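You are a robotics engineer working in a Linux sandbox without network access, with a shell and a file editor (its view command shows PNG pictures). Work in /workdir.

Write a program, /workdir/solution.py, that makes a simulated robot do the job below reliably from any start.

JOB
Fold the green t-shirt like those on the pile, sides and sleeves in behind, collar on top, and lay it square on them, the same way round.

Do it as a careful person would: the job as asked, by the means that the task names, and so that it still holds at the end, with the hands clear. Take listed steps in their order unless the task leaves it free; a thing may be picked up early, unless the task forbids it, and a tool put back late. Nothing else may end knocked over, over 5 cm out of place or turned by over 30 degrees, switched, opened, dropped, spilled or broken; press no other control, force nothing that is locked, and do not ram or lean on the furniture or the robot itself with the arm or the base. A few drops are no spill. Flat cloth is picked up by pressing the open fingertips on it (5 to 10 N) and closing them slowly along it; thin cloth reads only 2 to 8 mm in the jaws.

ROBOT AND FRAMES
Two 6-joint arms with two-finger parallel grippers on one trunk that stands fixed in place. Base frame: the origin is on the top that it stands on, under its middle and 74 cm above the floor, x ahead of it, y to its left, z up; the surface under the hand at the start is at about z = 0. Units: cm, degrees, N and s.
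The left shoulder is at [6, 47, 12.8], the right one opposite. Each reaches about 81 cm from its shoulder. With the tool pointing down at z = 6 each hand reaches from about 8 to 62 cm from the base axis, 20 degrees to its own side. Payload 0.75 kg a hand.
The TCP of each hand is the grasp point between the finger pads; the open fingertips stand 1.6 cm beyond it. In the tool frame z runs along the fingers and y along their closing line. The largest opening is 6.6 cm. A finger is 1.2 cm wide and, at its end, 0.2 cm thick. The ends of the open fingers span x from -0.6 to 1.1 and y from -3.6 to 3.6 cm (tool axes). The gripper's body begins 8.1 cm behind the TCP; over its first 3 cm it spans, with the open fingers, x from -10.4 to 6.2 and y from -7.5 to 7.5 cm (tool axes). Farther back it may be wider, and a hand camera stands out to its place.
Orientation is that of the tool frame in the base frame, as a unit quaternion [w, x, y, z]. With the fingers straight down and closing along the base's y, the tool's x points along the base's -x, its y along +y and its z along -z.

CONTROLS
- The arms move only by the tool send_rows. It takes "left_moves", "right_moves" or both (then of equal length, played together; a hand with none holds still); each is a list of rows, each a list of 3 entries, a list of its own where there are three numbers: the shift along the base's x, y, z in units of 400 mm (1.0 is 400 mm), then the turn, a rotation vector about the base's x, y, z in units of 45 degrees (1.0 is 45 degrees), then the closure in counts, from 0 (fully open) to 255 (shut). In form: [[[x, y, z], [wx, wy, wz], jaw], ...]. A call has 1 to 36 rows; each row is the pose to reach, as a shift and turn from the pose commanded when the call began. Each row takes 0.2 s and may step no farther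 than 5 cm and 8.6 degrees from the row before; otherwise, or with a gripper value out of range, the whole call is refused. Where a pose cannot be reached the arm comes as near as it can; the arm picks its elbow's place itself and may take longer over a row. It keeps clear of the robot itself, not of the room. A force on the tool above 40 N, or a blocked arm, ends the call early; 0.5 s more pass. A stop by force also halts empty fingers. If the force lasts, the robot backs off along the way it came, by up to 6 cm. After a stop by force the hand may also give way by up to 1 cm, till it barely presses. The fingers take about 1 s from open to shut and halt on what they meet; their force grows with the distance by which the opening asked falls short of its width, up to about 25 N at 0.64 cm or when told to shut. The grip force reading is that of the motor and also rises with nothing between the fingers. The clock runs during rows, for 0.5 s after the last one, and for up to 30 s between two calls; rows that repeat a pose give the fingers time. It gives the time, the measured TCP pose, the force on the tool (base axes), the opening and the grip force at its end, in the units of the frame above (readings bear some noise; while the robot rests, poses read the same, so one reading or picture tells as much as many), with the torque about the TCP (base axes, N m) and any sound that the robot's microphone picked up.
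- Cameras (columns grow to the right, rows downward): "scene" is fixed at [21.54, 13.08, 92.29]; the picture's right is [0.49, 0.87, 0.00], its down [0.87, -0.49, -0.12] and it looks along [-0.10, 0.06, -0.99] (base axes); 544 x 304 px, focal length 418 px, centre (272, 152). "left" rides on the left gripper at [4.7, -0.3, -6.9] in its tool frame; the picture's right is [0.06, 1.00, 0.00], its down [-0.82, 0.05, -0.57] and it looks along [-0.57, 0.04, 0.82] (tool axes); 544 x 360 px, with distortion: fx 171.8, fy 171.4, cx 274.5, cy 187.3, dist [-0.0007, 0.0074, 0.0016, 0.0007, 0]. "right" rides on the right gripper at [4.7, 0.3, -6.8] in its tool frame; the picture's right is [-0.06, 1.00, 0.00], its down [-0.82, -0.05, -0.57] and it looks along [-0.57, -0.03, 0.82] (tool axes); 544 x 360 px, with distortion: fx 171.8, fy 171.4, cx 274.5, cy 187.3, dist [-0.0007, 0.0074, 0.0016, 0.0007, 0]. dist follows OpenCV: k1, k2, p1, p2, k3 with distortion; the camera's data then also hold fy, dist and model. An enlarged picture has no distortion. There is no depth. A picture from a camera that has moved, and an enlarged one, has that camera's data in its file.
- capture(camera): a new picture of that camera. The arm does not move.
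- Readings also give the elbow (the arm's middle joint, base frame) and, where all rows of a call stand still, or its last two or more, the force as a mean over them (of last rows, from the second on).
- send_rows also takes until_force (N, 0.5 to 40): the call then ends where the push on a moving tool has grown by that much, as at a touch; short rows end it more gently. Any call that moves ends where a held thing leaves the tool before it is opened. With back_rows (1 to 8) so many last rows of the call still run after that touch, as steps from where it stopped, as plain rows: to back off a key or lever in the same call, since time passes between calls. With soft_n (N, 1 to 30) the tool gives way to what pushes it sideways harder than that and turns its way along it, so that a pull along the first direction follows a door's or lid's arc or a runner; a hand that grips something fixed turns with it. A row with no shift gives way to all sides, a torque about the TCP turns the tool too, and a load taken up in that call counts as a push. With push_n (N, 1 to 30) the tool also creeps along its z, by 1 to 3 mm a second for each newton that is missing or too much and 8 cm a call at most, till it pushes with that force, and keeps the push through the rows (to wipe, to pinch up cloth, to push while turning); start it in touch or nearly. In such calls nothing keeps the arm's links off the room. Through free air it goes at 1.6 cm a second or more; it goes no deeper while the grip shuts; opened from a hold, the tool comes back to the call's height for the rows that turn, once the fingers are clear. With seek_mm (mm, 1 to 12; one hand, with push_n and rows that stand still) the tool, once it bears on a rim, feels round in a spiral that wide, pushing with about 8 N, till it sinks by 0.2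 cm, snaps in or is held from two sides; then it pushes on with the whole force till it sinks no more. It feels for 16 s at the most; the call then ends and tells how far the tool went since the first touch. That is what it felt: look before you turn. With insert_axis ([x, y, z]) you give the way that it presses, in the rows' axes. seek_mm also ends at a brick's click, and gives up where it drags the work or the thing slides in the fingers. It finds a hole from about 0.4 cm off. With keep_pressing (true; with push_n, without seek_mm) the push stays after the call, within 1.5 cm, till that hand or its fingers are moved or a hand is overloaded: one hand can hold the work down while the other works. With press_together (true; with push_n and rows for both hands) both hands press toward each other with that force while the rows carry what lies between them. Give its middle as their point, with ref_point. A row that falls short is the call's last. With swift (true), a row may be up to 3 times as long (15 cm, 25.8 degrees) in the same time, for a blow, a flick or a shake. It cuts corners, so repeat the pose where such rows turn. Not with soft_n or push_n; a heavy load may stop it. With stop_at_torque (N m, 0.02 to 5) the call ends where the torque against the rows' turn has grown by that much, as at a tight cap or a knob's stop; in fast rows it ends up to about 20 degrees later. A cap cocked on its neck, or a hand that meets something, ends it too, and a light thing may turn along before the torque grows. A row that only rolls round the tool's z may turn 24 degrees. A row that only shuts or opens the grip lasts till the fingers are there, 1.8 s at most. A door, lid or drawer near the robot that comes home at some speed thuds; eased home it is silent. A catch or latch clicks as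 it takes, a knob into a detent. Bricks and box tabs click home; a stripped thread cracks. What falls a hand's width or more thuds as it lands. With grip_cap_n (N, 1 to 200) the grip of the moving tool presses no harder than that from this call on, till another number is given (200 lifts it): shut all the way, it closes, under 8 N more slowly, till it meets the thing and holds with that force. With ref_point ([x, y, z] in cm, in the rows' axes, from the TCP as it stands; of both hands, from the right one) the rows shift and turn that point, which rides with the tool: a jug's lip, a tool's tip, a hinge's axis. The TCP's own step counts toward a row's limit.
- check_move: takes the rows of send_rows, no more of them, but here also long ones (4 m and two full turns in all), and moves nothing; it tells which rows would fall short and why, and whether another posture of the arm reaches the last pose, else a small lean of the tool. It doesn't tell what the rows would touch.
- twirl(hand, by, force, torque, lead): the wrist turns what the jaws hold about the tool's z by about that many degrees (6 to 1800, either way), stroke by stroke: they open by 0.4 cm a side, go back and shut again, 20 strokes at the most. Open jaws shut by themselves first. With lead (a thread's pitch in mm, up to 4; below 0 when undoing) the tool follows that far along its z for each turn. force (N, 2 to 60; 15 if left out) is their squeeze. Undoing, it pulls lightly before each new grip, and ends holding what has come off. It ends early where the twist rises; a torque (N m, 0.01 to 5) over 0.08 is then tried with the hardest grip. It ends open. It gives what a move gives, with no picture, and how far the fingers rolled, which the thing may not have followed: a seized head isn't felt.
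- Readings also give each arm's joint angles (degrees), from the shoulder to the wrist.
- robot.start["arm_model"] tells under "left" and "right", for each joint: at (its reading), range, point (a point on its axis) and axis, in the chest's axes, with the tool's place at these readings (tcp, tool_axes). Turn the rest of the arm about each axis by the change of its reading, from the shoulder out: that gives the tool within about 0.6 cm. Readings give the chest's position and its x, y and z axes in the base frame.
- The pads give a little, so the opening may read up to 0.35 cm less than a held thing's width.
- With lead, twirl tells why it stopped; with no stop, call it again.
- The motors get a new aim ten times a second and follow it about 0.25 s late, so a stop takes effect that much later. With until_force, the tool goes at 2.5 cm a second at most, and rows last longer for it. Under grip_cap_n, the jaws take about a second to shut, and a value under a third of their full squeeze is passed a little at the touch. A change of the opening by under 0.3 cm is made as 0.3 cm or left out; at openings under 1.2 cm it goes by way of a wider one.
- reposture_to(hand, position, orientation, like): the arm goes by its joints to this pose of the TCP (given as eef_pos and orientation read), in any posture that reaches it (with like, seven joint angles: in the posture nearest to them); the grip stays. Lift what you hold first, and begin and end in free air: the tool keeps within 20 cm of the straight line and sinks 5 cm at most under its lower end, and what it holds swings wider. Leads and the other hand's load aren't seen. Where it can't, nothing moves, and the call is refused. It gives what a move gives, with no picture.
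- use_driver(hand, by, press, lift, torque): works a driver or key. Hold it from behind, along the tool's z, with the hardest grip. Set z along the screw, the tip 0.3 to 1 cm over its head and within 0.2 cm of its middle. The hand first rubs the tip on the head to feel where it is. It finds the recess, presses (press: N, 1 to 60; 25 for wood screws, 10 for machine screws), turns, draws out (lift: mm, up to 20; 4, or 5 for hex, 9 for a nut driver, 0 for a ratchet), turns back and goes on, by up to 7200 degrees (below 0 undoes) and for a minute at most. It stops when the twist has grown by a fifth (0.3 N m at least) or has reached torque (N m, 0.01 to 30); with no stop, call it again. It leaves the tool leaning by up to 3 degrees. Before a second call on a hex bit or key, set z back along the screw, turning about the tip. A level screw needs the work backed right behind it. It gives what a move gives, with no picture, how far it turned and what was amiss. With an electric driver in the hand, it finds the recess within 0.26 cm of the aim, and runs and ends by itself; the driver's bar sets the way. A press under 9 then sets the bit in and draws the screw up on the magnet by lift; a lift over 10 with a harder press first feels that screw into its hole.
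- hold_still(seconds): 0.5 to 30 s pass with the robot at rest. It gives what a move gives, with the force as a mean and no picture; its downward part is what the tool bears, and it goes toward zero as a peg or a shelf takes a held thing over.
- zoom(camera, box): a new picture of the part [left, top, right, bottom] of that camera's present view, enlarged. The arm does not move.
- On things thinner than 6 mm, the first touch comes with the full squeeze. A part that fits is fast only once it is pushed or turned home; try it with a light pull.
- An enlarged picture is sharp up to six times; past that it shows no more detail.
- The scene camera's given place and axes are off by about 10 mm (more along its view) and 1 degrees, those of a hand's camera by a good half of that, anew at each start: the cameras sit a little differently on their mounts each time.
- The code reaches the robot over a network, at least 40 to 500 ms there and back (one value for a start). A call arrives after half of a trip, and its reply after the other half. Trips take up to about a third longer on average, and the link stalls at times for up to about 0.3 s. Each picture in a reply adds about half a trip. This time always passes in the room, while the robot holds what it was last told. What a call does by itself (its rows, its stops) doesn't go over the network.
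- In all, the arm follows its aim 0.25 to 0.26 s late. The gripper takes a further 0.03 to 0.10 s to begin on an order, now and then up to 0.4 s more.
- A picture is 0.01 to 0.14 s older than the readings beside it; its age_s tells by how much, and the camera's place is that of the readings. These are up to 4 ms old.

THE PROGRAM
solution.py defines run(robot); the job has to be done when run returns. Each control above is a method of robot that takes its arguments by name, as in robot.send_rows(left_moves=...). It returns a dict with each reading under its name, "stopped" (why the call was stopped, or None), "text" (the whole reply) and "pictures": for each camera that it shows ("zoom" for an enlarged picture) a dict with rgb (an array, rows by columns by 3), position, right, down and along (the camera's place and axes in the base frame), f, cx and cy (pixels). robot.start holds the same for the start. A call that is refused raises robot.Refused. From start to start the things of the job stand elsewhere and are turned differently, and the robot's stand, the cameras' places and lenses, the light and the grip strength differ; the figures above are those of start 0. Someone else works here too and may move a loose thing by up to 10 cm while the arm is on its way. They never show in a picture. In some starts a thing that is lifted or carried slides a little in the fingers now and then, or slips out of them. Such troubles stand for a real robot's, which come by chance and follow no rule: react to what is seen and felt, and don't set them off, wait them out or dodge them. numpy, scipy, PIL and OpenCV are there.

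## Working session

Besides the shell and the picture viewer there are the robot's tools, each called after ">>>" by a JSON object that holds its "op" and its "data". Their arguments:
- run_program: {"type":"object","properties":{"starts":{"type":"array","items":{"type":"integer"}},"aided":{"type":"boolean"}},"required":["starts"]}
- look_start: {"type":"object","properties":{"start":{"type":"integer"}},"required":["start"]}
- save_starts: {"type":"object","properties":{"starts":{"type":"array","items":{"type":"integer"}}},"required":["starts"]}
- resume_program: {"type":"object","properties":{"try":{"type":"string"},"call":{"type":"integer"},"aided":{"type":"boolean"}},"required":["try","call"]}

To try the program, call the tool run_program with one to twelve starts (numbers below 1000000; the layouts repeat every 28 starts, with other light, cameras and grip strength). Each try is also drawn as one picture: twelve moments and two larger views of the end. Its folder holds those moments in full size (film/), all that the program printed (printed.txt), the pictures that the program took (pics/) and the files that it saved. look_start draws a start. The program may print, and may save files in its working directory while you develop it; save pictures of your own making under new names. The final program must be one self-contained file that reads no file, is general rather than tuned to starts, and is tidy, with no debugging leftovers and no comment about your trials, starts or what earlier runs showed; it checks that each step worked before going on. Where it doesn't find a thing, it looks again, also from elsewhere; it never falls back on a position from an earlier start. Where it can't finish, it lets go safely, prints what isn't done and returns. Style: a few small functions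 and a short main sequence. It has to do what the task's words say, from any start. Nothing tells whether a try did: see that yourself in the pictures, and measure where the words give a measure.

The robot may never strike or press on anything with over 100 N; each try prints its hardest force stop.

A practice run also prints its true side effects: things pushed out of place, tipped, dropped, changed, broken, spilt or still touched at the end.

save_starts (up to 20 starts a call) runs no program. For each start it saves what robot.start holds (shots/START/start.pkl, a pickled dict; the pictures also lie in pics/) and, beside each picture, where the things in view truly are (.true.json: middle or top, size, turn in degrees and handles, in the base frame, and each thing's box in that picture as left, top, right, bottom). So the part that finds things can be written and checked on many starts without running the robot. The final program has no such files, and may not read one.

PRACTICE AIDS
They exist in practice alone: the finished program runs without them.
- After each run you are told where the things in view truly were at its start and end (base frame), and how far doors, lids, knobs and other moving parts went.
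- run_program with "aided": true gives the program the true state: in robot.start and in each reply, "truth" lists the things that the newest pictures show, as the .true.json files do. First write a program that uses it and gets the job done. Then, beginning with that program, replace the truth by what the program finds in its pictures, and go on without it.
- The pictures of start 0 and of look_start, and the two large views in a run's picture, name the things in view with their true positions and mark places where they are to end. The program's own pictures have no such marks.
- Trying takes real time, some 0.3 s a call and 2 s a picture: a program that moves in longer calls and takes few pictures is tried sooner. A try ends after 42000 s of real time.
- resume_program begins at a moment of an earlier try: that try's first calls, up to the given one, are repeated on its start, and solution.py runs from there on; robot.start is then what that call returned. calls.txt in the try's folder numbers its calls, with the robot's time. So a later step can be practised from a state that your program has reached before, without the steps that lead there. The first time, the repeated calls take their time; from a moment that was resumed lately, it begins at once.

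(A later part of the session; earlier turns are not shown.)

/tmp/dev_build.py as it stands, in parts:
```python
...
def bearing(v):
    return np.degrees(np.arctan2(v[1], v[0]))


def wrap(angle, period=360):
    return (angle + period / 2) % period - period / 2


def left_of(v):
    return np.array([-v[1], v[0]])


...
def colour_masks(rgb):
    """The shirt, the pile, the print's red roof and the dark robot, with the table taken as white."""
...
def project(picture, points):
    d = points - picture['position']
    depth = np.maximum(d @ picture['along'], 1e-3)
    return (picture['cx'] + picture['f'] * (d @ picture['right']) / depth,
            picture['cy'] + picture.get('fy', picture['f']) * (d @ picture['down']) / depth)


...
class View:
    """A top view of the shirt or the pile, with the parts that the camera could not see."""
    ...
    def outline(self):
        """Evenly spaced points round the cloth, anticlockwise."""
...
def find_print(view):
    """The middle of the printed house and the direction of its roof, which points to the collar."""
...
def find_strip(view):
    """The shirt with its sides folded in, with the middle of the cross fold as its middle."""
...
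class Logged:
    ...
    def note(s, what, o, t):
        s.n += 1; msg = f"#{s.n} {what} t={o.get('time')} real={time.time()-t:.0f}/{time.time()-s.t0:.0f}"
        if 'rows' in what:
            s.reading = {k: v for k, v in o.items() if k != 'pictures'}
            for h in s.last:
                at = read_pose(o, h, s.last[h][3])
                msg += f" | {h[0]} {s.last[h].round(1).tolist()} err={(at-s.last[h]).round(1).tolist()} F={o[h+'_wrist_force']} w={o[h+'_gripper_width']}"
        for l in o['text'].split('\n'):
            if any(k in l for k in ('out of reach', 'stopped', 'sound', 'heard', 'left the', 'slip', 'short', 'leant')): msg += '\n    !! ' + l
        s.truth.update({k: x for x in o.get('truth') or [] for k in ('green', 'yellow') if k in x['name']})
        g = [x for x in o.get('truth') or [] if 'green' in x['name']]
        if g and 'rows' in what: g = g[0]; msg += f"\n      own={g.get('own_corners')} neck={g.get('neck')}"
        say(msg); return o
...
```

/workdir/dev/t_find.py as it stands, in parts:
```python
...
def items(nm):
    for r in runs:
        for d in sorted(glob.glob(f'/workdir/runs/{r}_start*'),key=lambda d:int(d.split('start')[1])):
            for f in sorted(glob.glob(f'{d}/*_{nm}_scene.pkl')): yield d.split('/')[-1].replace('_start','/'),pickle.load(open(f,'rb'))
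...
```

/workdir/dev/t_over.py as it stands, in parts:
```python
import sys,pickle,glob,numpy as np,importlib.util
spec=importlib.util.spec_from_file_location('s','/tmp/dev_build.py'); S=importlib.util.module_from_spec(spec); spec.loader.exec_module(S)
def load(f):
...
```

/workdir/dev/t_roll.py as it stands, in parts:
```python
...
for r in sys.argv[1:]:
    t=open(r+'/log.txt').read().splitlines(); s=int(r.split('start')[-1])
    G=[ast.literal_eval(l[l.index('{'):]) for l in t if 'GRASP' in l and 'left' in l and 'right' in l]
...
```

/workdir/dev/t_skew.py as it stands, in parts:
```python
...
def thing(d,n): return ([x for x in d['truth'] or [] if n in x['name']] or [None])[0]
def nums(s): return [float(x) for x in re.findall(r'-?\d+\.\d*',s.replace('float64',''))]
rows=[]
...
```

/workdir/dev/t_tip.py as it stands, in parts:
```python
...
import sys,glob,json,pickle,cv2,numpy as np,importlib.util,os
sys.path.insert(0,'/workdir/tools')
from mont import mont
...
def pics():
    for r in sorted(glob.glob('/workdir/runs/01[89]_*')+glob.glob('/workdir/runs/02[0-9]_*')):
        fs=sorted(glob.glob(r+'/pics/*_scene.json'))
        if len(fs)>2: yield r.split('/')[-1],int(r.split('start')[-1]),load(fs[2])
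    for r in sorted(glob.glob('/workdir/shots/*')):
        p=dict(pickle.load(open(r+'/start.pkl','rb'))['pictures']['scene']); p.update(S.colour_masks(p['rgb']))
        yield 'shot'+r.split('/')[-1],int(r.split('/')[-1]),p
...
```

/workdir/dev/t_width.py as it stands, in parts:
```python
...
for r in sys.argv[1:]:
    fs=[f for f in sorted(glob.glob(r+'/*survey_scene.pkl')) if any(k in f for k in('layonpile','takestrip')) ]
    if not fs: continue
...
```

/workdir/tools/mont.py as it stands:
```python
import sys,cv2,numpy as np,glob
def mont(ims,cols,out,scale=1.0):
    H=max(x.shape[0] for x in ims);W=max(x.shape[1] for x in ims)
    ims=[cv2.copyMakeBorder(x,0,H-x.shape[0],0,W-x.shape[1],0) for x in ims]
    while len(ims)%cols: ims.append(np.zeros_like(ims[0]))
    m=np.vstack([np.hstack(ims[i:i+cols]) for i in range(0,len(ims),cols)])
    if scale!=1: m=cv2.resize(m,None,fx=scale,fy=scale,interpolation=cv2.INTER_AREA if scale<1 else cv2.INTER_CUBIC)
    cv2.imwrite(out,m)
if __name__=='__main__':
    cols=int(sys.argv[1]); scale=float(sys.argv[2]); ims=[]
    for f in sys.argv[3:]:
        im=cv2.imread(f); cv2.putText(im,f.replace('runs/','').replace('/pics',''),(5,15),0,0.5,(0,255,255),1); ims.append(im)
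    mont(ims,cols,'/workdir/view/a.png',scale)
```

View /workdir/view/a.png

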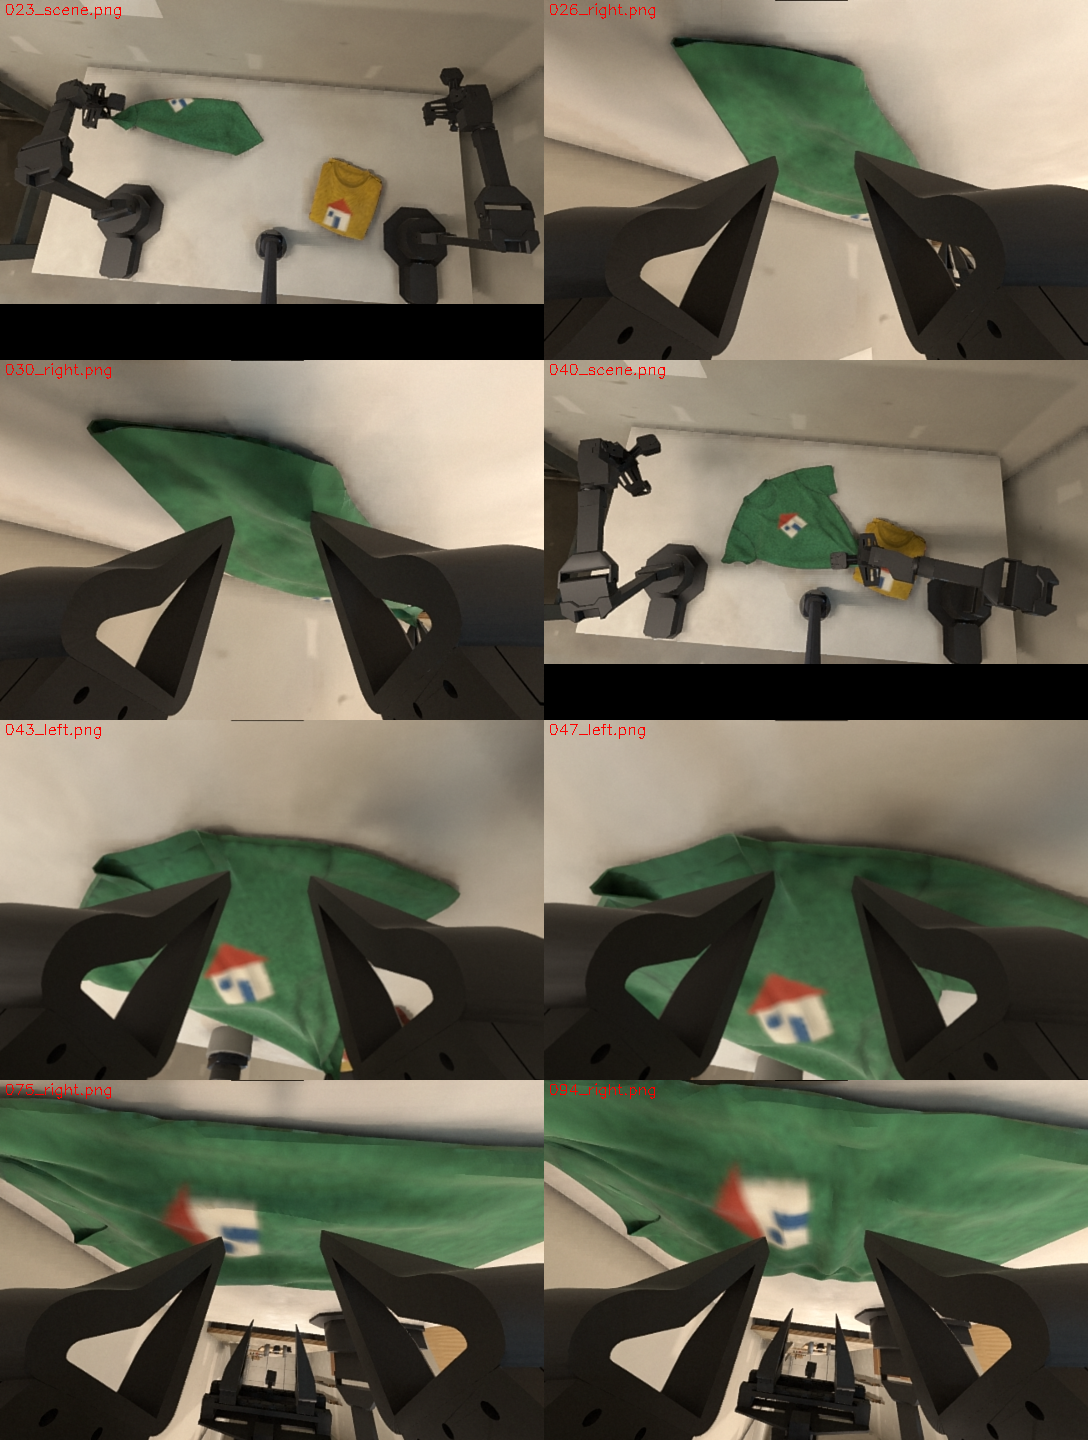

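```bash
cd /workdir; cat > dev/t_strips2.py <<'E'
"""t_strips2.py out runs...: the first strip picture of each try, with edge measures"""
import sys,glob,json,cv2,numpy as np,importlib.util
sys.path.insert(0,'/workdir/tools')
from mont import mont
spec=importlib.util.spec_from_file_location('s','/tmp/dev_build.py'); S=importlib.util.module_from_spec(spec); spec.loader.exec_module(S)
def load(f):
    p={k:(np.array(v,float) if isinstance(v,list) else v) for k,v in json.load(open(f)).items()}
    p['rgb']=cv2.imread(f[:-4]+'png')[...,::-1].copy(); p.update(S.colour_masks(p['rgb'])); return p
ims=[];K=5
for r in sys.argv[2:]:
    fs=sorted(glob.glob(r+'/pics/*_scene.json')); got=[]
    for f in fs[3:]:
        p=load(f); v=S.View(p,'shirt',1)
        try: o=S.find_strip(v)
        except Exception: continue
        if 42<o.length<52 and 15<o.width<26: got.append((f,p,v,o)); break
    if not got: continue
    f,p,v,o=got[0]; up=o.up; lf=S.left_of(up); q=(v.outline()-o.middle)@np.array([up,lf]).T
    house,pu=S.find_print(v)
    e=lambda a,k:np.median(q[(abs(q[:,0]-a)<1.5)&(k*q[:,1]>1),1])
    print(r[5:].ljust(13),'w %.1f out %.1f print aside %4.1f turn %3.0f | widths'%(o.width,o.sticks_out,(house-o.middle)@lf,S.wrap(S.bearing(pu)-S.bearing(up))),' '.join('%4.1f'%(e(a,1)-e(a,-1)) for a in (18,9,0,-9,-17)),'| mid',' '.join('%4.1f'%((e(a,1)+e(a,-1))/2) for a in (18,9,0,-9,-17)))
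    a,b=np.mgrid[28:-26:54*K*1j,14:-14:28*K*1j]
    u,w=S.project(p,np.dstack([o.middle+a[...,None]*up+b[...,None]*lf,np.full(a.shape,1.0)]))
    im=cv2.remap(np.ascontiguousarray(p['rgb'][...,::-1]),u.astype(np.float32),w.astype(np.float32),cv2.INTER_CUBIC)
    im=np.clip(im*(190/np.percentile(p['rgb'],90))*1.25,0,255).astype(np.uint8)
    cv2.putText(im,r.split('start')[1],(4,14),0,.5,(0,0,255),1); ims.append(im)
mont(ims,12,sys.argv[1])
E
python3 dev/t_strips2.py view/a.png runs/02[3467]_* 2>&1 | grep -v -i warn
```

```text
  return _methods._mean(a, axis=axis, dtype=dtype,
  ret = ret.dtype.type(ret / rcount)
023_start282  w 19.3 out 1.2 print aside -0.7 turn  -2 | widths 19.8 19.3 19.1 19.1 18.7 | mid -0.3  0.1 -0.0 -0.0 -0.5
023_start283  w 19.7 out 1.0 print aside -0.2 turn  -2 | widths 19.9 19.7 19.9 19.4 19.0 | mid -0.4 -0.0  0.1 -0.1 -0.6
023_start285  w 19.9 out 1.8 print aside -0.3 turn   0 | widths 19.6 19.8 20.1 19.9 19.4 | mid -0.3 -0.0  0.2 -0.2 -0.7
023_start287  w 19.1 out 0.6 print aside -0.3 turn  -1 | widths 18.1 19.0 19.3 18.5 17.9 | mid -0.5 -0.0  0.1 -0.2 -0.9
023_start289  w 17.7 out 0.7 print aside -1.6 turn -57 | widths 12.2 16.6 17.8 18.0  nan | mid  0.3  0.1 -0.0 -0.2  nan
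023_start292  w 19.9 out 0.7 print aside -0.3 turn  -2 | widths 19.6 19.5 20.1 20.2 20.2 | mid -0.3  0.1 -0.0 -0.0 -0.2
023_start293  w 19.7 out 1.0 print aside -0.3 turn   2 | widths 19.2 19.5 19.8 19.7 19.6 | mid -0.5 -0.1  0.1 -0.2 -0.6
023_start294  w 19.7 out 0.7 print aside -0.6 turn   1 | widths 20.2 19.9 19.7 19.5 19.6 | mid -0.2 -0.1  0.1 -0.1 -0.4
023_start296  w 18.8 out 0.5 print aside -0.0 turn  -1 | widths 18.7 19.0 18.8 18.0 16.2 | mid -0.3  0.1  0.0 -0.1 -1.1
023_start298  w 18.5 out 1.2 print aside  0.7 turn   3 | widths 18.4 18.4 18.5 18.6 18.6 | mid -0.1  0.0  0.2 -0.1 -0.4
023_start304  w 19.3 out 0.5 print aside -0.4 turn   1 | widths 18.6 19.1 19.5 19.5 19.4 | mid -0.4 -0.0  0.1 -0.1 -0.4
023_start305  w 19.2 out 0.8 print aside  0.2 turn   3 | widths 18.9 19.0 19.3 19.4 19.3 | mid -0.3 -0.0  0.1 -0.1 -0.5
024_start308  w 19.3 out 0.6 print aside -0.2 turn   2 | widths 19.2 19.7 19.5 18.3 16.9 | mid -0.4  0.0  0.2 -0.2 -0.8
024_start309  w 19.3 out 0.5 print aside -1.0 turn  -1 | widths 19.5 19.5 19.2 19.1 18.6 | mid -0.3 -0.0  0.1 -0.1 -0.4
024_start314  w 21.6 out 0.5 print aside -0.1 turn   0 | widths 20.2 21.4 22.1 21.2 19.2 | mid -0.5  0.1  0.2 -0.2 -0.9
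024_start316  w 19.1 out 0.8 print aside -0.4 turn   0 | widths 19.0 18.9 19.1 19.5 19.3 | mid -0.2  0.0  0.1 -0.0 -0.5
024_start318  w 19.2 out 0.3 print aside  0.7 turn  -4 | widths 19.0 19.2 19.3 18.7 18.2 | mid -0.2 -0.0  0.1 -0.1 -0.6
024_start319  w 21.3 out 0.7 print aside  0.3 turn   6 | widths 20.9 21.1 21.6 21.6 21.0 | mid -0.4 -0.0  0.1 -0.1 -0.6
024_start325  w 20.3 out 0.5 print aside  0.9 turn  -3 | widths 20.4 20.3 20.5 19.7 18.8 | mid -0.4  0.0  0.1 -0.1 -0.3
024_start329  w 19.3 out 1.5 print aside -0.7 turn  -1 | widths 19.3 19.3 19.5 19.2 19.2 | mid -0.2 -0.0  0.1 -0.1 -0.6
024_start330  w 18.6 out 1.9 print aside -1.5 turn  -3 | widths 17.5 18.5 18.7 18.7 18.8 | mid -0.4 -0.0  0.2 -0.2 -1.1
024_start331  w 20.0 out 0.3 print aside -1.9 turn  -3 | widths 19.6 20.1 20.1 19.6 19.3 | mid -0.2  0.0  0.1 -0.1 -0.4
024_start335  w 19.5 out 2.3 print aside -0.7 turn  -3 | widths 19.0 19.3 19.7 19.5 19.6 | mid -0.5  0.1  0.1 -0.0 -0.5
026_start336  w 17.8 out 1.2 print aside  0.7 turn   1 | widths 17.4 17.5 17.9 18.0 17.7 | mid -0.3 -0.0  0.2 -0.1 -0.7
026_start337  w 19.5 out 0.8 print aside -0.6 turn   2 | widths 19.0 19.5 19.7 19.3 18.8 | mid -0.4 -0.0  0.2 -0.1 -0.6
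026_start340  w 19.4 out 0.6 print aside -0.3 turn  -2 | widths 19.3 19.4 19.6 19.1 18.7 | mid -0.4  0.0  0.0 -0.1 -0.6
026_start342  w 20.2 out 0.9 print aside -1.0 turn  -2 | widths 19.9 19.9 20.2 20.7 20.3 | mid -0.3 -0.0  0.0 -0.1 -0.8
026_start345  w 19.7 out 1.8 print aside -0.6 turn   1 | widths 19.0 19.5 20.1 20.1 19.4 | mid -0.3 -0.1  0.3 -0.2 -1.2
026_start350  w 20.8 out 1.4 print aside  0.2 turn   2 | widths 21.7 21.0 20.7 20.4 19.4 | mid -0.4  0.0  0.0 -0.2 -0.6
026_start351  w 19.5 out 0.5 print aside -0.1 turn  -0 | widths 19.5 19.7 19.4 19.1 18.4 | mid -0.1 -0.0  0.1 -0.2 -0.5
026_start353  w 19.9 out 1.1 print aside  0.8 turn  -2 | widths 20.6 20.0 20.1 19.6 18.8 | mid -0.6 -0.0  0.2 -0.2 -0.8
026_start355  w 19.6 out 1.1 print aside -0.5 turn  -0 | widths 19.6 19.7 19.7 19.2 18.3 | mid -0.3 -0.0  0.1 -0.2 -1.0
026_start356  w 19.4 out 0.2 print aside  0.2 turn   1 | widths 19.0 19.5 19.5 19.0 17.7 | mid -0.2 -0.0  0.1 -0.1 -0.1
026_start358  w 18.8 out 1.5 print aside -0.7 turn  -2 | widths 18.5 18.8 18.9 18.5 18.2 | mid -0.3 -0.0  0.1 -0.2 -0.6
026_start362  w 20.1 out 0.7 print aside -1.2 turn  -3 | widths 19.3 20.3 20.4 19.2 16.4 | mid -0.6 -0.1  0.2 -0.4 -2.0
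027_start365  w 18.4 out 1.8 print aside -0.7 turn   2 | widths 18.8 18.5 18.4 18.2 18.3 | mid -0.3 -0.0  0.1 -0.1 -0.8
027_start366  w 19.0 out 0.7 print aside  0.5 turn  -3 | widths 19.6 19.3 19.0 18.5 17.2 | mid -0.3 -0.1 -0.0 -0.1 -0.3
027_start370  w 19.3 out 0.8 print aside  0.1 turn   0 | widths 18.4 19.2 19.4 19.5 19.5 | mid -0.2 -0.0  0.1 -0.1 -0.4
027_start371  w 19.4 out 1.1 print aside  0.2 turn   1 | widths 18.8 19.2 19.7 19.7 19.7 | mid -0.3 -0.0  0.2 -0.2 -0.5
027_start375  w 19.4 out 1.9 print aside  0.4 turn   2 | widths 18.9 19.3 19.5 19.7 20.3 | mid -0.3 -0.1  0.1 -0.1 -0.7
027_start377  w 19.4 out 1.5 print aside  0.5 turn  -3 | widths 19.2 19.4 19.4 19.4 19.5 | mid -0.0 -0.0  0.1 -0.1 -0.2
027_start378  w 18.6 out 0.4 print aside -0.2 turn   2 | widths 19.0 18.8 18.5 18.2 17.7 | mid -0.2 -0.1  0.0 -0.1 -0.2
027_start379  w 18.8 out 1.6 print aside  0.2 turn   1 | widths 18.7 18.7 18.7 19.0 19.6 | mid -0.1 -0.0  0.1 -0.1 -0.5
027_start385  w 19.3 out 1.0 print aside -0.7 turn  -1 | widths 19.6 19.4 19.3 19.2 18.9 | mid -0.3  0.0  0.0 -0.1 -0.2
027_start387  w 18.9 out 0.2 print aside -0.5 turn  -2 | widths 18.7 18.8 19.0 19.0 18.3 | mid -0.1  0.0  0.0 -0.1  0.1
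027_start388  w 18.7 out 0.5 print aside -0.2 turn   0 | widths 18.6 18.6 18.8 18.6 18.5 | mid -0.1  0.0  0.0 -0.1 -0.6
027_start390  w 20.4 out 0.7 print aside -1.8 turn  -1 | widths 19.0 20.3 21.1 19.9 16.7 | mid -0.4 -0.0  0.3 -0.3 -1.6
```

View /workdir/view/a.png

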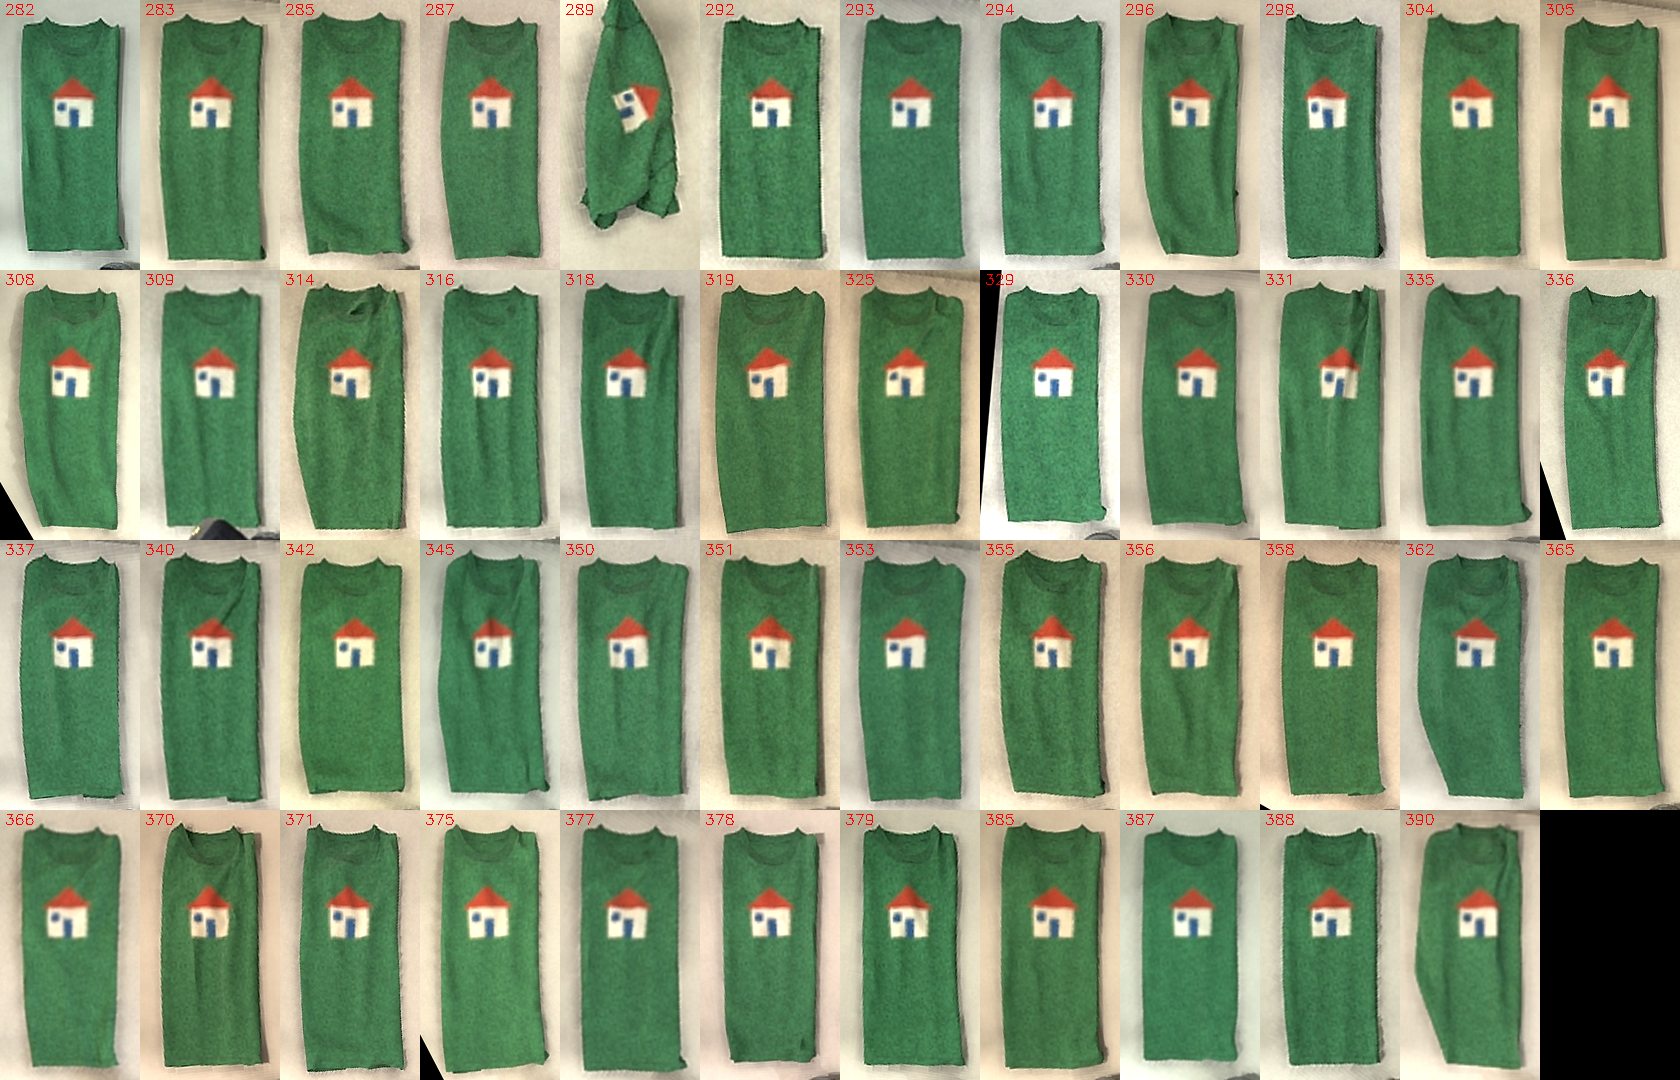

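```bash
cd /workdir; cat > /tmp/bulge.py <<'E'
import sys,pickle,glob,re,numpy as np,importlib.util,warnings
warnings.simplefilter('ignore')
spec=importlib.util.spec_from_file_location('s','/tmp/dev_build.py'); S=importlib.util.module_from_spec(spec); spec.loader.exec_module(S)
def thing(d,n): return ([x for x in d['truth'] or [] if n in x['name']] or [None])[0]
def nums(s): return [float(x) for x in re.findall(r'-?\d+\.\d*',s.replace('float64',''))]
for r in sorted(glob.glob('runs/01[7-9]_*')+glob.glob('runs/02[012]_*')):
    fs=[f for f in sorted(glob.glob(r+'/*survey_scene.pkl')) if 'foldlengthwise.survey' in f]
    if len(fs)<2: continue
    d=pickle.load(open(fs[-1],'rb')); p=dict(d['pic']); p.update(S.colour_masks(p['rgb'])); v=S.View(p,'shirt',1)
    try: o=S.find_strip(v)
    except Exception: continue
    up=o.up; lf=S.left_of(up); q=(v.outline()-o.middle)@np.array([up,lf]).T
    e=lambda a,k:np.median(q[(abs(q[:,0]-a)<1.5)&(k*q[:,1]>1),1]); w=lambda a:e(a,1)-e(a,-1)
    L=open(r+'/log.txt').read().split('\n'); i=[k for k,l in enumerate(L) if l.startswith('STRIP')]
    if not i: continue
    G=[l for l in L[:i[-1]] if l.startswith('GRASP')]; hem=[nums(l)[-1] for l in G if "'right'" in l][-1]; sh=nums(G[-1])[-1]
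    g=thing(d,'green'); O=(np.array(g['own_corners'])[:,:2]-o.middle)@np.array([up,lf]).T
    print(r[5:].ljust(13),'L%2d'%(int(r.split('start')[1])%28),'bulge %4.1f print %4.1f | w %.1f %.1f %.1f | hem %.2f sh %.2f'%(w(0)-(w(18)+w(-17))/2,(S.find_print(v)[0]-o.middle)@lf,w(18),w(0),w(-17),hem,sh),O.round(0).astype(int).tolist(),'at',o.middle.round())
E
python3 /tmp/bulge.py
```

```text
018_start0    L 0 bulge  4.4 print -0.2 | w 11.5 19.4 18.5 | hem 0.33 sh 0.50 [[-22, -1], [-23, -7], [14, 2], [14, -8]] at [31. 16.]
018_start10   L10 bulge  0.4 print  0.1 | w 19.2 18.7 17.4 | hem 0.51 sh 0.46 [[-21, -2], [-22, -6], [15, 4], [16, -8]] at [29. 16.]
018_start11   L11 bulge  0.6 print  0.3 | w 19.5 20.0 19.2 | hem 0.30 sh 0.52 [[-22, 3], [-23, -6], [15, 4], [13, -6]] at [31. 14.]
018_start14   L14 bulge  1.6 print -0.0 | w 20.0 19.5 15.8 | hem 0.38 sh 0.43 [[-21, 1], [-19, -2], [18, 5], [16, -5]] at [29. 14.]
018_start27   L27 bulge  0.4 print -0.2 | w 20.7 20.1 18.7 | hem 0.28 sh 0.50 [[-21, -1], [-21, -5], [17, 3], [16, -7]] at [28. 15.]
018_start36   L 8 bulge -0.0 print -0.3 | w 20.0 19.1 18.3 | hem 0.46 sh 0.54 [[-21, -2], [-20, -7], [17, 1], [14, -9]] at [28. 17.]
018_start7    L 7 bulge  0.5 print  0.3 | w 19.9 19.7 18.5 | hem 0.38 sh 0.44 [[-24, 0], [-23, -3], [15, 3], [12, -8]] at [32. 16.]
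018_start9    L 9 bulge  0.2 print  0.3 | w 19.7 19.3 18.6 | hem 0.46 sh 0.34 [[-23, 3], [-23, 0], [15, 6], [13, -5]] at [32. 12.]
019_start30   L 2 bulge  0.1 print -0.3 | w 19.0 18.6 18.0 | hem 0.41 sh 0.38 [[-25, 2], [-25, -2], [12, 6], [11, -7]] at [32. 13.]
019_start31   L 3 bulge  0.4 print  0.3 | w 17.9 18.2 17.7 | hem 0.41 sh 0.32 [[-23, 2], [-23, 0], [16, 6], [14, -7]] at [31. 14.]
019_start33   L 5 bulge  0.5 print -0.5 | w 18.6 18.8 18.0 | hem 0.36 sh 0.36 [[-22, 6], [-21, 0], [16, 8], [14, -4]] at [29. 12.]
019_start34   L 6 bulge  0.5 print -0.4 | w 18.2 19.0 18.8 | hem 0.54 sh 0.41 [[-22, 3], [-21, -2], [17, 5], [13, -6]] at [29. 14.]
019_start37   L 9 bulge  0.4 print  0.4 | w 18.6 18.6 17.9 | hem 0.46 sh 0.34 [[-24, 2], [-24, -2], [14, 5], [12, -7]] at [32. 13.]
019_start38   L10 bulge  0.6 print  0.4 | w 18.0 18.6 18.0 | hem 0.41 sh 0.41 [[-25, -1], [-25, -3], [13, 4], [11, -9]] at [32. 19.]
019_start40   L12 bulge  0.8 print -0.3 | w 18.6 18.4 16.6 | hem 0.40 sh 0.40 [[-22, 5], [-22, 0], [15, 7], [13, -6]] at [30. 13.]
019_start41   L13 bulge  1.2 print  0.4 | w 17.9 19.2 18.3 | hem 0.31 sh 0.41 [[-22, 1], [-22, -3], [16, 5], [12, -7]] at [29. 14.]
019_start42   L14 bulge  0.3 print -1.3 | w 18.6 18.7 18.1 | hem 0.34 sh 0.43 [[-21, 2], [-20, -3], [17, 4], [12, -6]] at [27. 14.]
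019_start49   L21 bulge  0.1 print -0.3 | w 18.2 18.3 18.2 | hem 0.43 sh 0.38 [[-22, 3], [-22, -2], [16, 8], [14, -6]] at [29. 12.]
019_start50   L22 bulge  0.5 print -0.4 | w 17.3 18.6 18.8 | hem 0.38 sh 0.24 [[-22, 1], [-22, -5], [15, 7], [14, -8]] at [28. 15.]
019_start63   L 7 bulge  0.4 print -0.2 | w 18.5 18.2 17.3 | hem 0.36 sh 0.33 [[-24, 2], [-23, -1], [15, 6], [12, -6]] at [31. 14.]
020_start29   L 1 bulge  0.1 print -0.2 | w 21.2 20.2 18.9 | hem 0.45 sh 0.39 [[-21, -1], [-21, -5], [17, 2], [15, -8]] at [28. 16.]
020_start32   L 4 bulge  0.2 print -0.3 | w 19.8 19.5 18.9 | hem 0.46 sh 0.42 [[-22, 2], [-24, -5], [14, 4], [15, -5]] at [30. 13.]
020_start39   L11 bulge  1.1 print -0.4 | w 20.3 20.9 19.3 | hem 0.40 sh 0.34 [[-22, -1], [-23, -5], [14, 1], [12, -7]] at [31. 16.]
020_start45   L17 bulge  1.0 print  0.8 | w 18.8 19.4 17.8 | hem 0.44 sh 0.44 [[-21, 0], [-21, -2], [17, 3], [14, -6]] at [30. 15.]
020_start53   L25 bulge  0.4 print  0.4 | w 18.8 19.6 19.6 | hem 0.44 sh 0.41 [[-27, 1], [-26, -6], [12, 1], [9, -8]] at [34. 17.]
020_start55   L27 bulge -0.2 print -0.2 | w 19.2 19.1 19.3 | hem 0.46 sh 0.36 [[-22, 2], [-21, -5], [16, 5], [15, -7]] at [28. 14.]
020_start59   L 3 bulge  0.2 print -0.2 | w 19.1 18.5 17.7 | hem 0.43 sh 0.32 [[-24, -1], [-24, -3], [14, 6], [13, -7]] at [32. 15.]
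020_start64   L 8 bulge  0.3 print -0.4 | w 19.2 19.7 19.5 | hem 0.38 sh 0.43 [[-25, 1], [-25, -4], [11, 4], [10, -8]] at [33. 17.]
020_start66   L10 bulge  0.5 print  0.3 | w 18.6 18.8 17.9 | hem 0.41 sh 0.47 [[-21, -2], [-23, -4], [15, 4], [16, -9]] at [30. 18.]
020_start70   L14 bulge -0.3 print -0.4 | w 19.7 19.2 19.4 | hem 0.57 sh 0.72 [[-22, 2], [-22, -4], [15, 4], [14, -7]] at [28. 14.]
020_start77   L21 bulge  0.0 print -1.0 | w 18.8 19.0 19.3 | hem 0.39 sh 0.42 [[-22, 4], [-23, -3], [15, 5], [9, -3]] at [29. 13.]
020_start91   L 7 bulge  0.7 print -0.8 | w 18.8 19.3 18.3 | hem 0.42 sh 0.45 [[-21, 1], [-21, -2], [16, 2], [13, -7]] at [29. 15.]
021_start105  L21 bulge  0.3 print -0.4 | w 19.6 19.5 18.8 | hem 0.51 sh 0.43 [[-19, 3], [-21, -3], [17, 7], [17, -3]] at [28. 12.]
021_start119  L 7 bulge  0.8 print -0.6 | w 19.1 19.9 19.0 | hem 0.44 sh 0.44 [[-23, 3], [-23, -2], [14, 6], [13, -5]] at [30. 14.]
021_start51   L23 bulge -0.3 print -0.7 | w 20.2 19.6 19.7 | hem 0.40 sh 0.40 [[-21, 3], [-21, -6], [16, 5], [15, -5]] at [28. 14.]
021_start54   L26 bulge  0.4 print  0.1 | w 20.0 19.7 18.6 | hem 0.35 sh 0.31 [[-22, -3], [-23, -8], [14, 2], [14, -10]] at [30. 18.]
021_start60   L 4 bulge  0.3 print -0.3 | w 19.1 19.2 18.7 | hem 0.29 sh 0.32 [[-23, 2], [-24, -5], [13, 7], [14, -5]] at [31. 13.]
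021_start67   L11 bulge  0.4 print -0.5 | w 19.5 20.3 20.2 | hem 0.42 sh 0.34 [[-20, 5], [-20, -4], [18, 4], [15, -4]] at [28. 14.]
021_start73   L17 bulge  0.9 print  0.8 | w 18.6 19.7 19.1 | hem 0.34 sh 0.34 [[-21, 0], [-22, -7], [15, 4], [15, -7]] at [30. 15.]
021_start81   L25 bulge  1.0 print  0.3 | w 20.9 21.7 20.6 | hem 0.45 sh 0.32 [[-24, 2], [-24, -7], [13, 2], [11, -5]] at [32. 16.]
021_start83   L27 bulge -0.1 print -1.0 | w 19.2 19.0 19.0 | hem 0.37 sh 0.34 [[-23, 1], [-23, -6], [14, 3], [11, -4]] at [30. 16.]
021_start92   L 8 bulge  2.6 print -0.2 | w 19.2 20.9 17.5 | hem 0.33 sh 0.40 [[-17, -3], [-21, -1], [16, 3], [13, -5]] at [31. 15.]
021_start94   L10 bulge  0.7 print  0.3 | w 19.8 20.1 18.9 | hem 0.34 sh 0.34 [[-19, 1], [-22, -6], [15, 6], [17, -5]] at [29. 15.]
021_start98   L14 bulge  0.6 print -0.7 | w 21.1 21.2 20.0 | hem 0.51 sh 0.53 [[-19, 2], [-20, -6], [17, 3], [15, -5]] at [27. 14.]
022_start109  L25 bulge -0.0 print  1.3 | w 20.9 20.2 19.5 | hem 0.42 sh 0.52 [[-24, 1], [-23, -4], [15, 3], [13, -6]] at [33. 14.]
022_start122  L10 bulge  0.5 print  0.4 | w 19.0 19.6 19.0 | hem 0.46 sh 0.36 [[-24, 0], [-25, -4], [12, 4], [12, -7]] at [32. 18.]
022_start126  L14 bulge  0.4 print -0.6 | w 19.4 19.3 18.4 | hem 0.48 sh 0.42 [[-20, 2], [-19, -3], [18, 2], [15, -6]] at [27. 13.]
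022_start154  L14 bulge  0.6 print -0.4 | w 19.9 20.1 19.1 | hem 0.30 sh 0.45 [[-23, 2], [-22, -5], [15, 1], [13, -8]] at [30. 16.]
022_start52   L24 bulge -0.2 print -0.5 | w 20.2 19.7 19.7 | hem 0.42 sh 0.53 [[-25, 4], [-25, -2], [13, 4], [11, -5]] at [33. 14.]
022_start56   L 0 bulge  0.6 print -0.5 | w 18.9 19.4 18.7 | hem 0.48 sh 0.41 [[-24, 0], [-25, -7], [13, 6], [11, -7]] at [32. 16.]
022_start57   L 1 bulge  1.0 print -0.5 | w 19.0 19.6 18.1 | hem 0.41 sh 0.27 [[-22, 1], [-24, -4], [14, 4], [14, -7]] at [29. 15.]
022_start61   L 5 bulge -0.1 print -0.0 | w 19.5 19.1 19.0 | hem 0.58 sh 0.46 [[-23, 2], [-21, -7], [16, 4], [13, -7]] at [30. 15.]
022_start78   L22 bulge  0.3 print -1.4 | w 18.8 19.4 19.3 | hem 0.34 sh 0.38 [[-24, 1], [-25, -6], [12, 8], [11, -5]] at [32. 15.]
022_start79   L23 bulge  0.6 print -1.4 | w 19.5 19.4 18.2 | hem 0.42 sh 0.44 [[-24, 1], [-24, -4], [14, 5], [9, -5]] at [31. 16.]
022_start82   L26 bulge  2.3 print  0.7 | w 18.9 19.6 15.6 | hem 0.33 sh 0.44 [[-25, 0], [-26, -4], [11, 4], [11, -7]] at [34. 16.]
022_start95   L11 bulge  0.6 print -0.4 | w 18.6 19.4 18.9 | hem 0.40 sh 0.32 [[-23, 3], [-23, -3], [15, 3], [12, -6]] at [31. 15.]
```

```bash
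cd /workdir; ls runs/022_start82/*.pkl | xargs -n1 basename | tr '\n' ' '; cat > /tmp/pk.py <<'E'
import sys,glob,pickle,cv2,numpy as np
sys.path.insert(0,'/workdir/tools')
from mont import mont
ims=[]
for a in sys.argv[3:]:
    run,pats=a.split(':')
    for pat in pats.split(','):
        f=sorted(glob.glob('/workdir/runs/%s/*%s*.pkl'%(run,pat)))[-1]; d=pickle.load(open(f,'rb'))
        i=np.ascontiguousarray(d['pic']['rgb'][...,::-1]); i=cv2.copyMakeBorder(i,0,360-i.shape[0],0,0,0); cv2.putText(i,run[9:]+' '+f.split('/')[-1],(4,14),0,.5,(0,0,255),1); ims.append(i)
        g=[x for x in d['truth'] or [] if 'green' in x['name']]
        if g: print(f[14:],g[0]['own_corners'],g[0]['neck'])
mont(ims,int(sys.argv[2]),sys.argv[1])
E
python3 /tmp/pk.py view/a.png 3 022_start82:takehem.survey,lineup_right,takeshoulder.survey,sidehang,foldlengthwise.survey 021_start92:takehem.survey,takeshoulder.survey,sidehang,foldlengthwise.survey
```

```text
002_run_left.pkl 003_run_right.pkl 004_foldlengthwise.survey_scene.pkl 006_takesleeve.survey_scene.pkl 009_pinch.lineup_left.pkl 012_pinch.lineup_left.pkl 017_hang_scene.pkl 020_takehem.survey_scene.pkl 023_pinch.lineup_right.pkl 026_pinch.lineup_right.pkl 033_takeshoulder.survey_scene.pkl 036_pinch.lineup_left.pkl 039_pinch.lineup_left.pkl 043_sidehang_scene.pkl 048_foldlengthwise.survey_scene.pkl 049_layonpile_scene.pkl 050_layonpile.survey_scene.pkl 053_hoveroverpile.lineup_left.pkl 054_hoveroverpile.lineup_right.pkl 057_takestrip.survey_scene.pkl 061_pinch.lineup_left.pkl 062_pinch.lineup_right.pkl 066_pinch.lineup_left.pkl 067_pinch.lineup_right.pkl 073_takestrip.survey_scene.pkl 077_pinch.lineup_left.pkl 078_pinch.lineup_right.pkl 082_pinch.lineup_left.pkl 083_pinch.lineup_right.pkl 089_takestrip.survey_scene.pkl 093_pinch.lineup_left.pkl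 094_pinch.lineup_right.pkl 098_pinch.lineup_left.pkl 099_pinch.lineup_right.pkl 105_lifted_scene.pkl 108_flipped_scene.pkl 113_slid_scene.pkl 116_front_scene.pkl 118_edge_scene.pkl 120_ride_scene.pkl 124_placed_scene.pkl 129_end_scene.pkl 130_checkresult.survey_scene.pkl 022_start82/020_takehem.survey_scene.pkl [[39.4, 28.1, 1.9], [31.7, 8.2, 0.2], [47.3, 18.0, 0.1], [38.1, 61.3, 5.8]] [41.8, 43.0, 0.2]
022_start82/099_pinch.lineup_right.pkl [[10.9, 14.9, 0.2], [9.9, 11.0, 0.2], [43.8, 21.2, 0.5], [44.5, 9.4, 0.1]] [53.3, 18.7, 0.2]
022_start82/033_takeshoulder.survey_scene.pkl [[29.2, 0.8, 0.2], [17.0, -15.9, 4.3], [43.6, 0.5, 0.1], [11.9, 35.1, 1.0]] [37.4, 25.1, 0.2]
022_start82/043_sidehang_scene.pkl [[7.4, -4.3, 16.8], [7.0, -5.0, 36.1], [45.5, -5.3, 27.4], [44.0, 4.4, 6.8]] [53.2, -0.5, 33.6]
022_start82/048_foldlengthwise.survey_scene.pkl [[9.3, 13.2, 0.2], [8.3, 9.4, 0.2], [45.0, 21.2, 0.5], [45.4, 9.5, 0.1]] [54.6, 18.2, 0.2]
021_start92/020_takehem.survey_scene.pkl [[42.1, 29.5, 1.3], [35.6, 5.3, 1.0], [45.1, 21.7, 0.1], [38.0, 61.5, 5.8]] [40.4, 44.1, 1.1]
021_start92/033_takeshoulder.survey_scene.pkl [[25.8, -0.2, 0.2], [17.3, -18.1, 4.3], [46.9, -3.7, 0.6], [11.0, 34.3, 0.4]] [36.9, 22.4, 0.2]
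021_start92/043_sidehang_scene.pkl [[11.6, -5.9, 15.1], [7.5, -5.5, 34.7], [45.0, -6.1, 29.3], [43.2, 2.9, 6.6]] [53.4, -0.5, 33.5]
021_start92/049_foldlengthwise.survey_scene.pkl [[14.0, 9.7, 0.2], [10.3, 10.8, 0.2], [45.9, 20.0, 0.5], [44.5, 11.7, 0.1]] [55.1, 18.4, 0.2]
```

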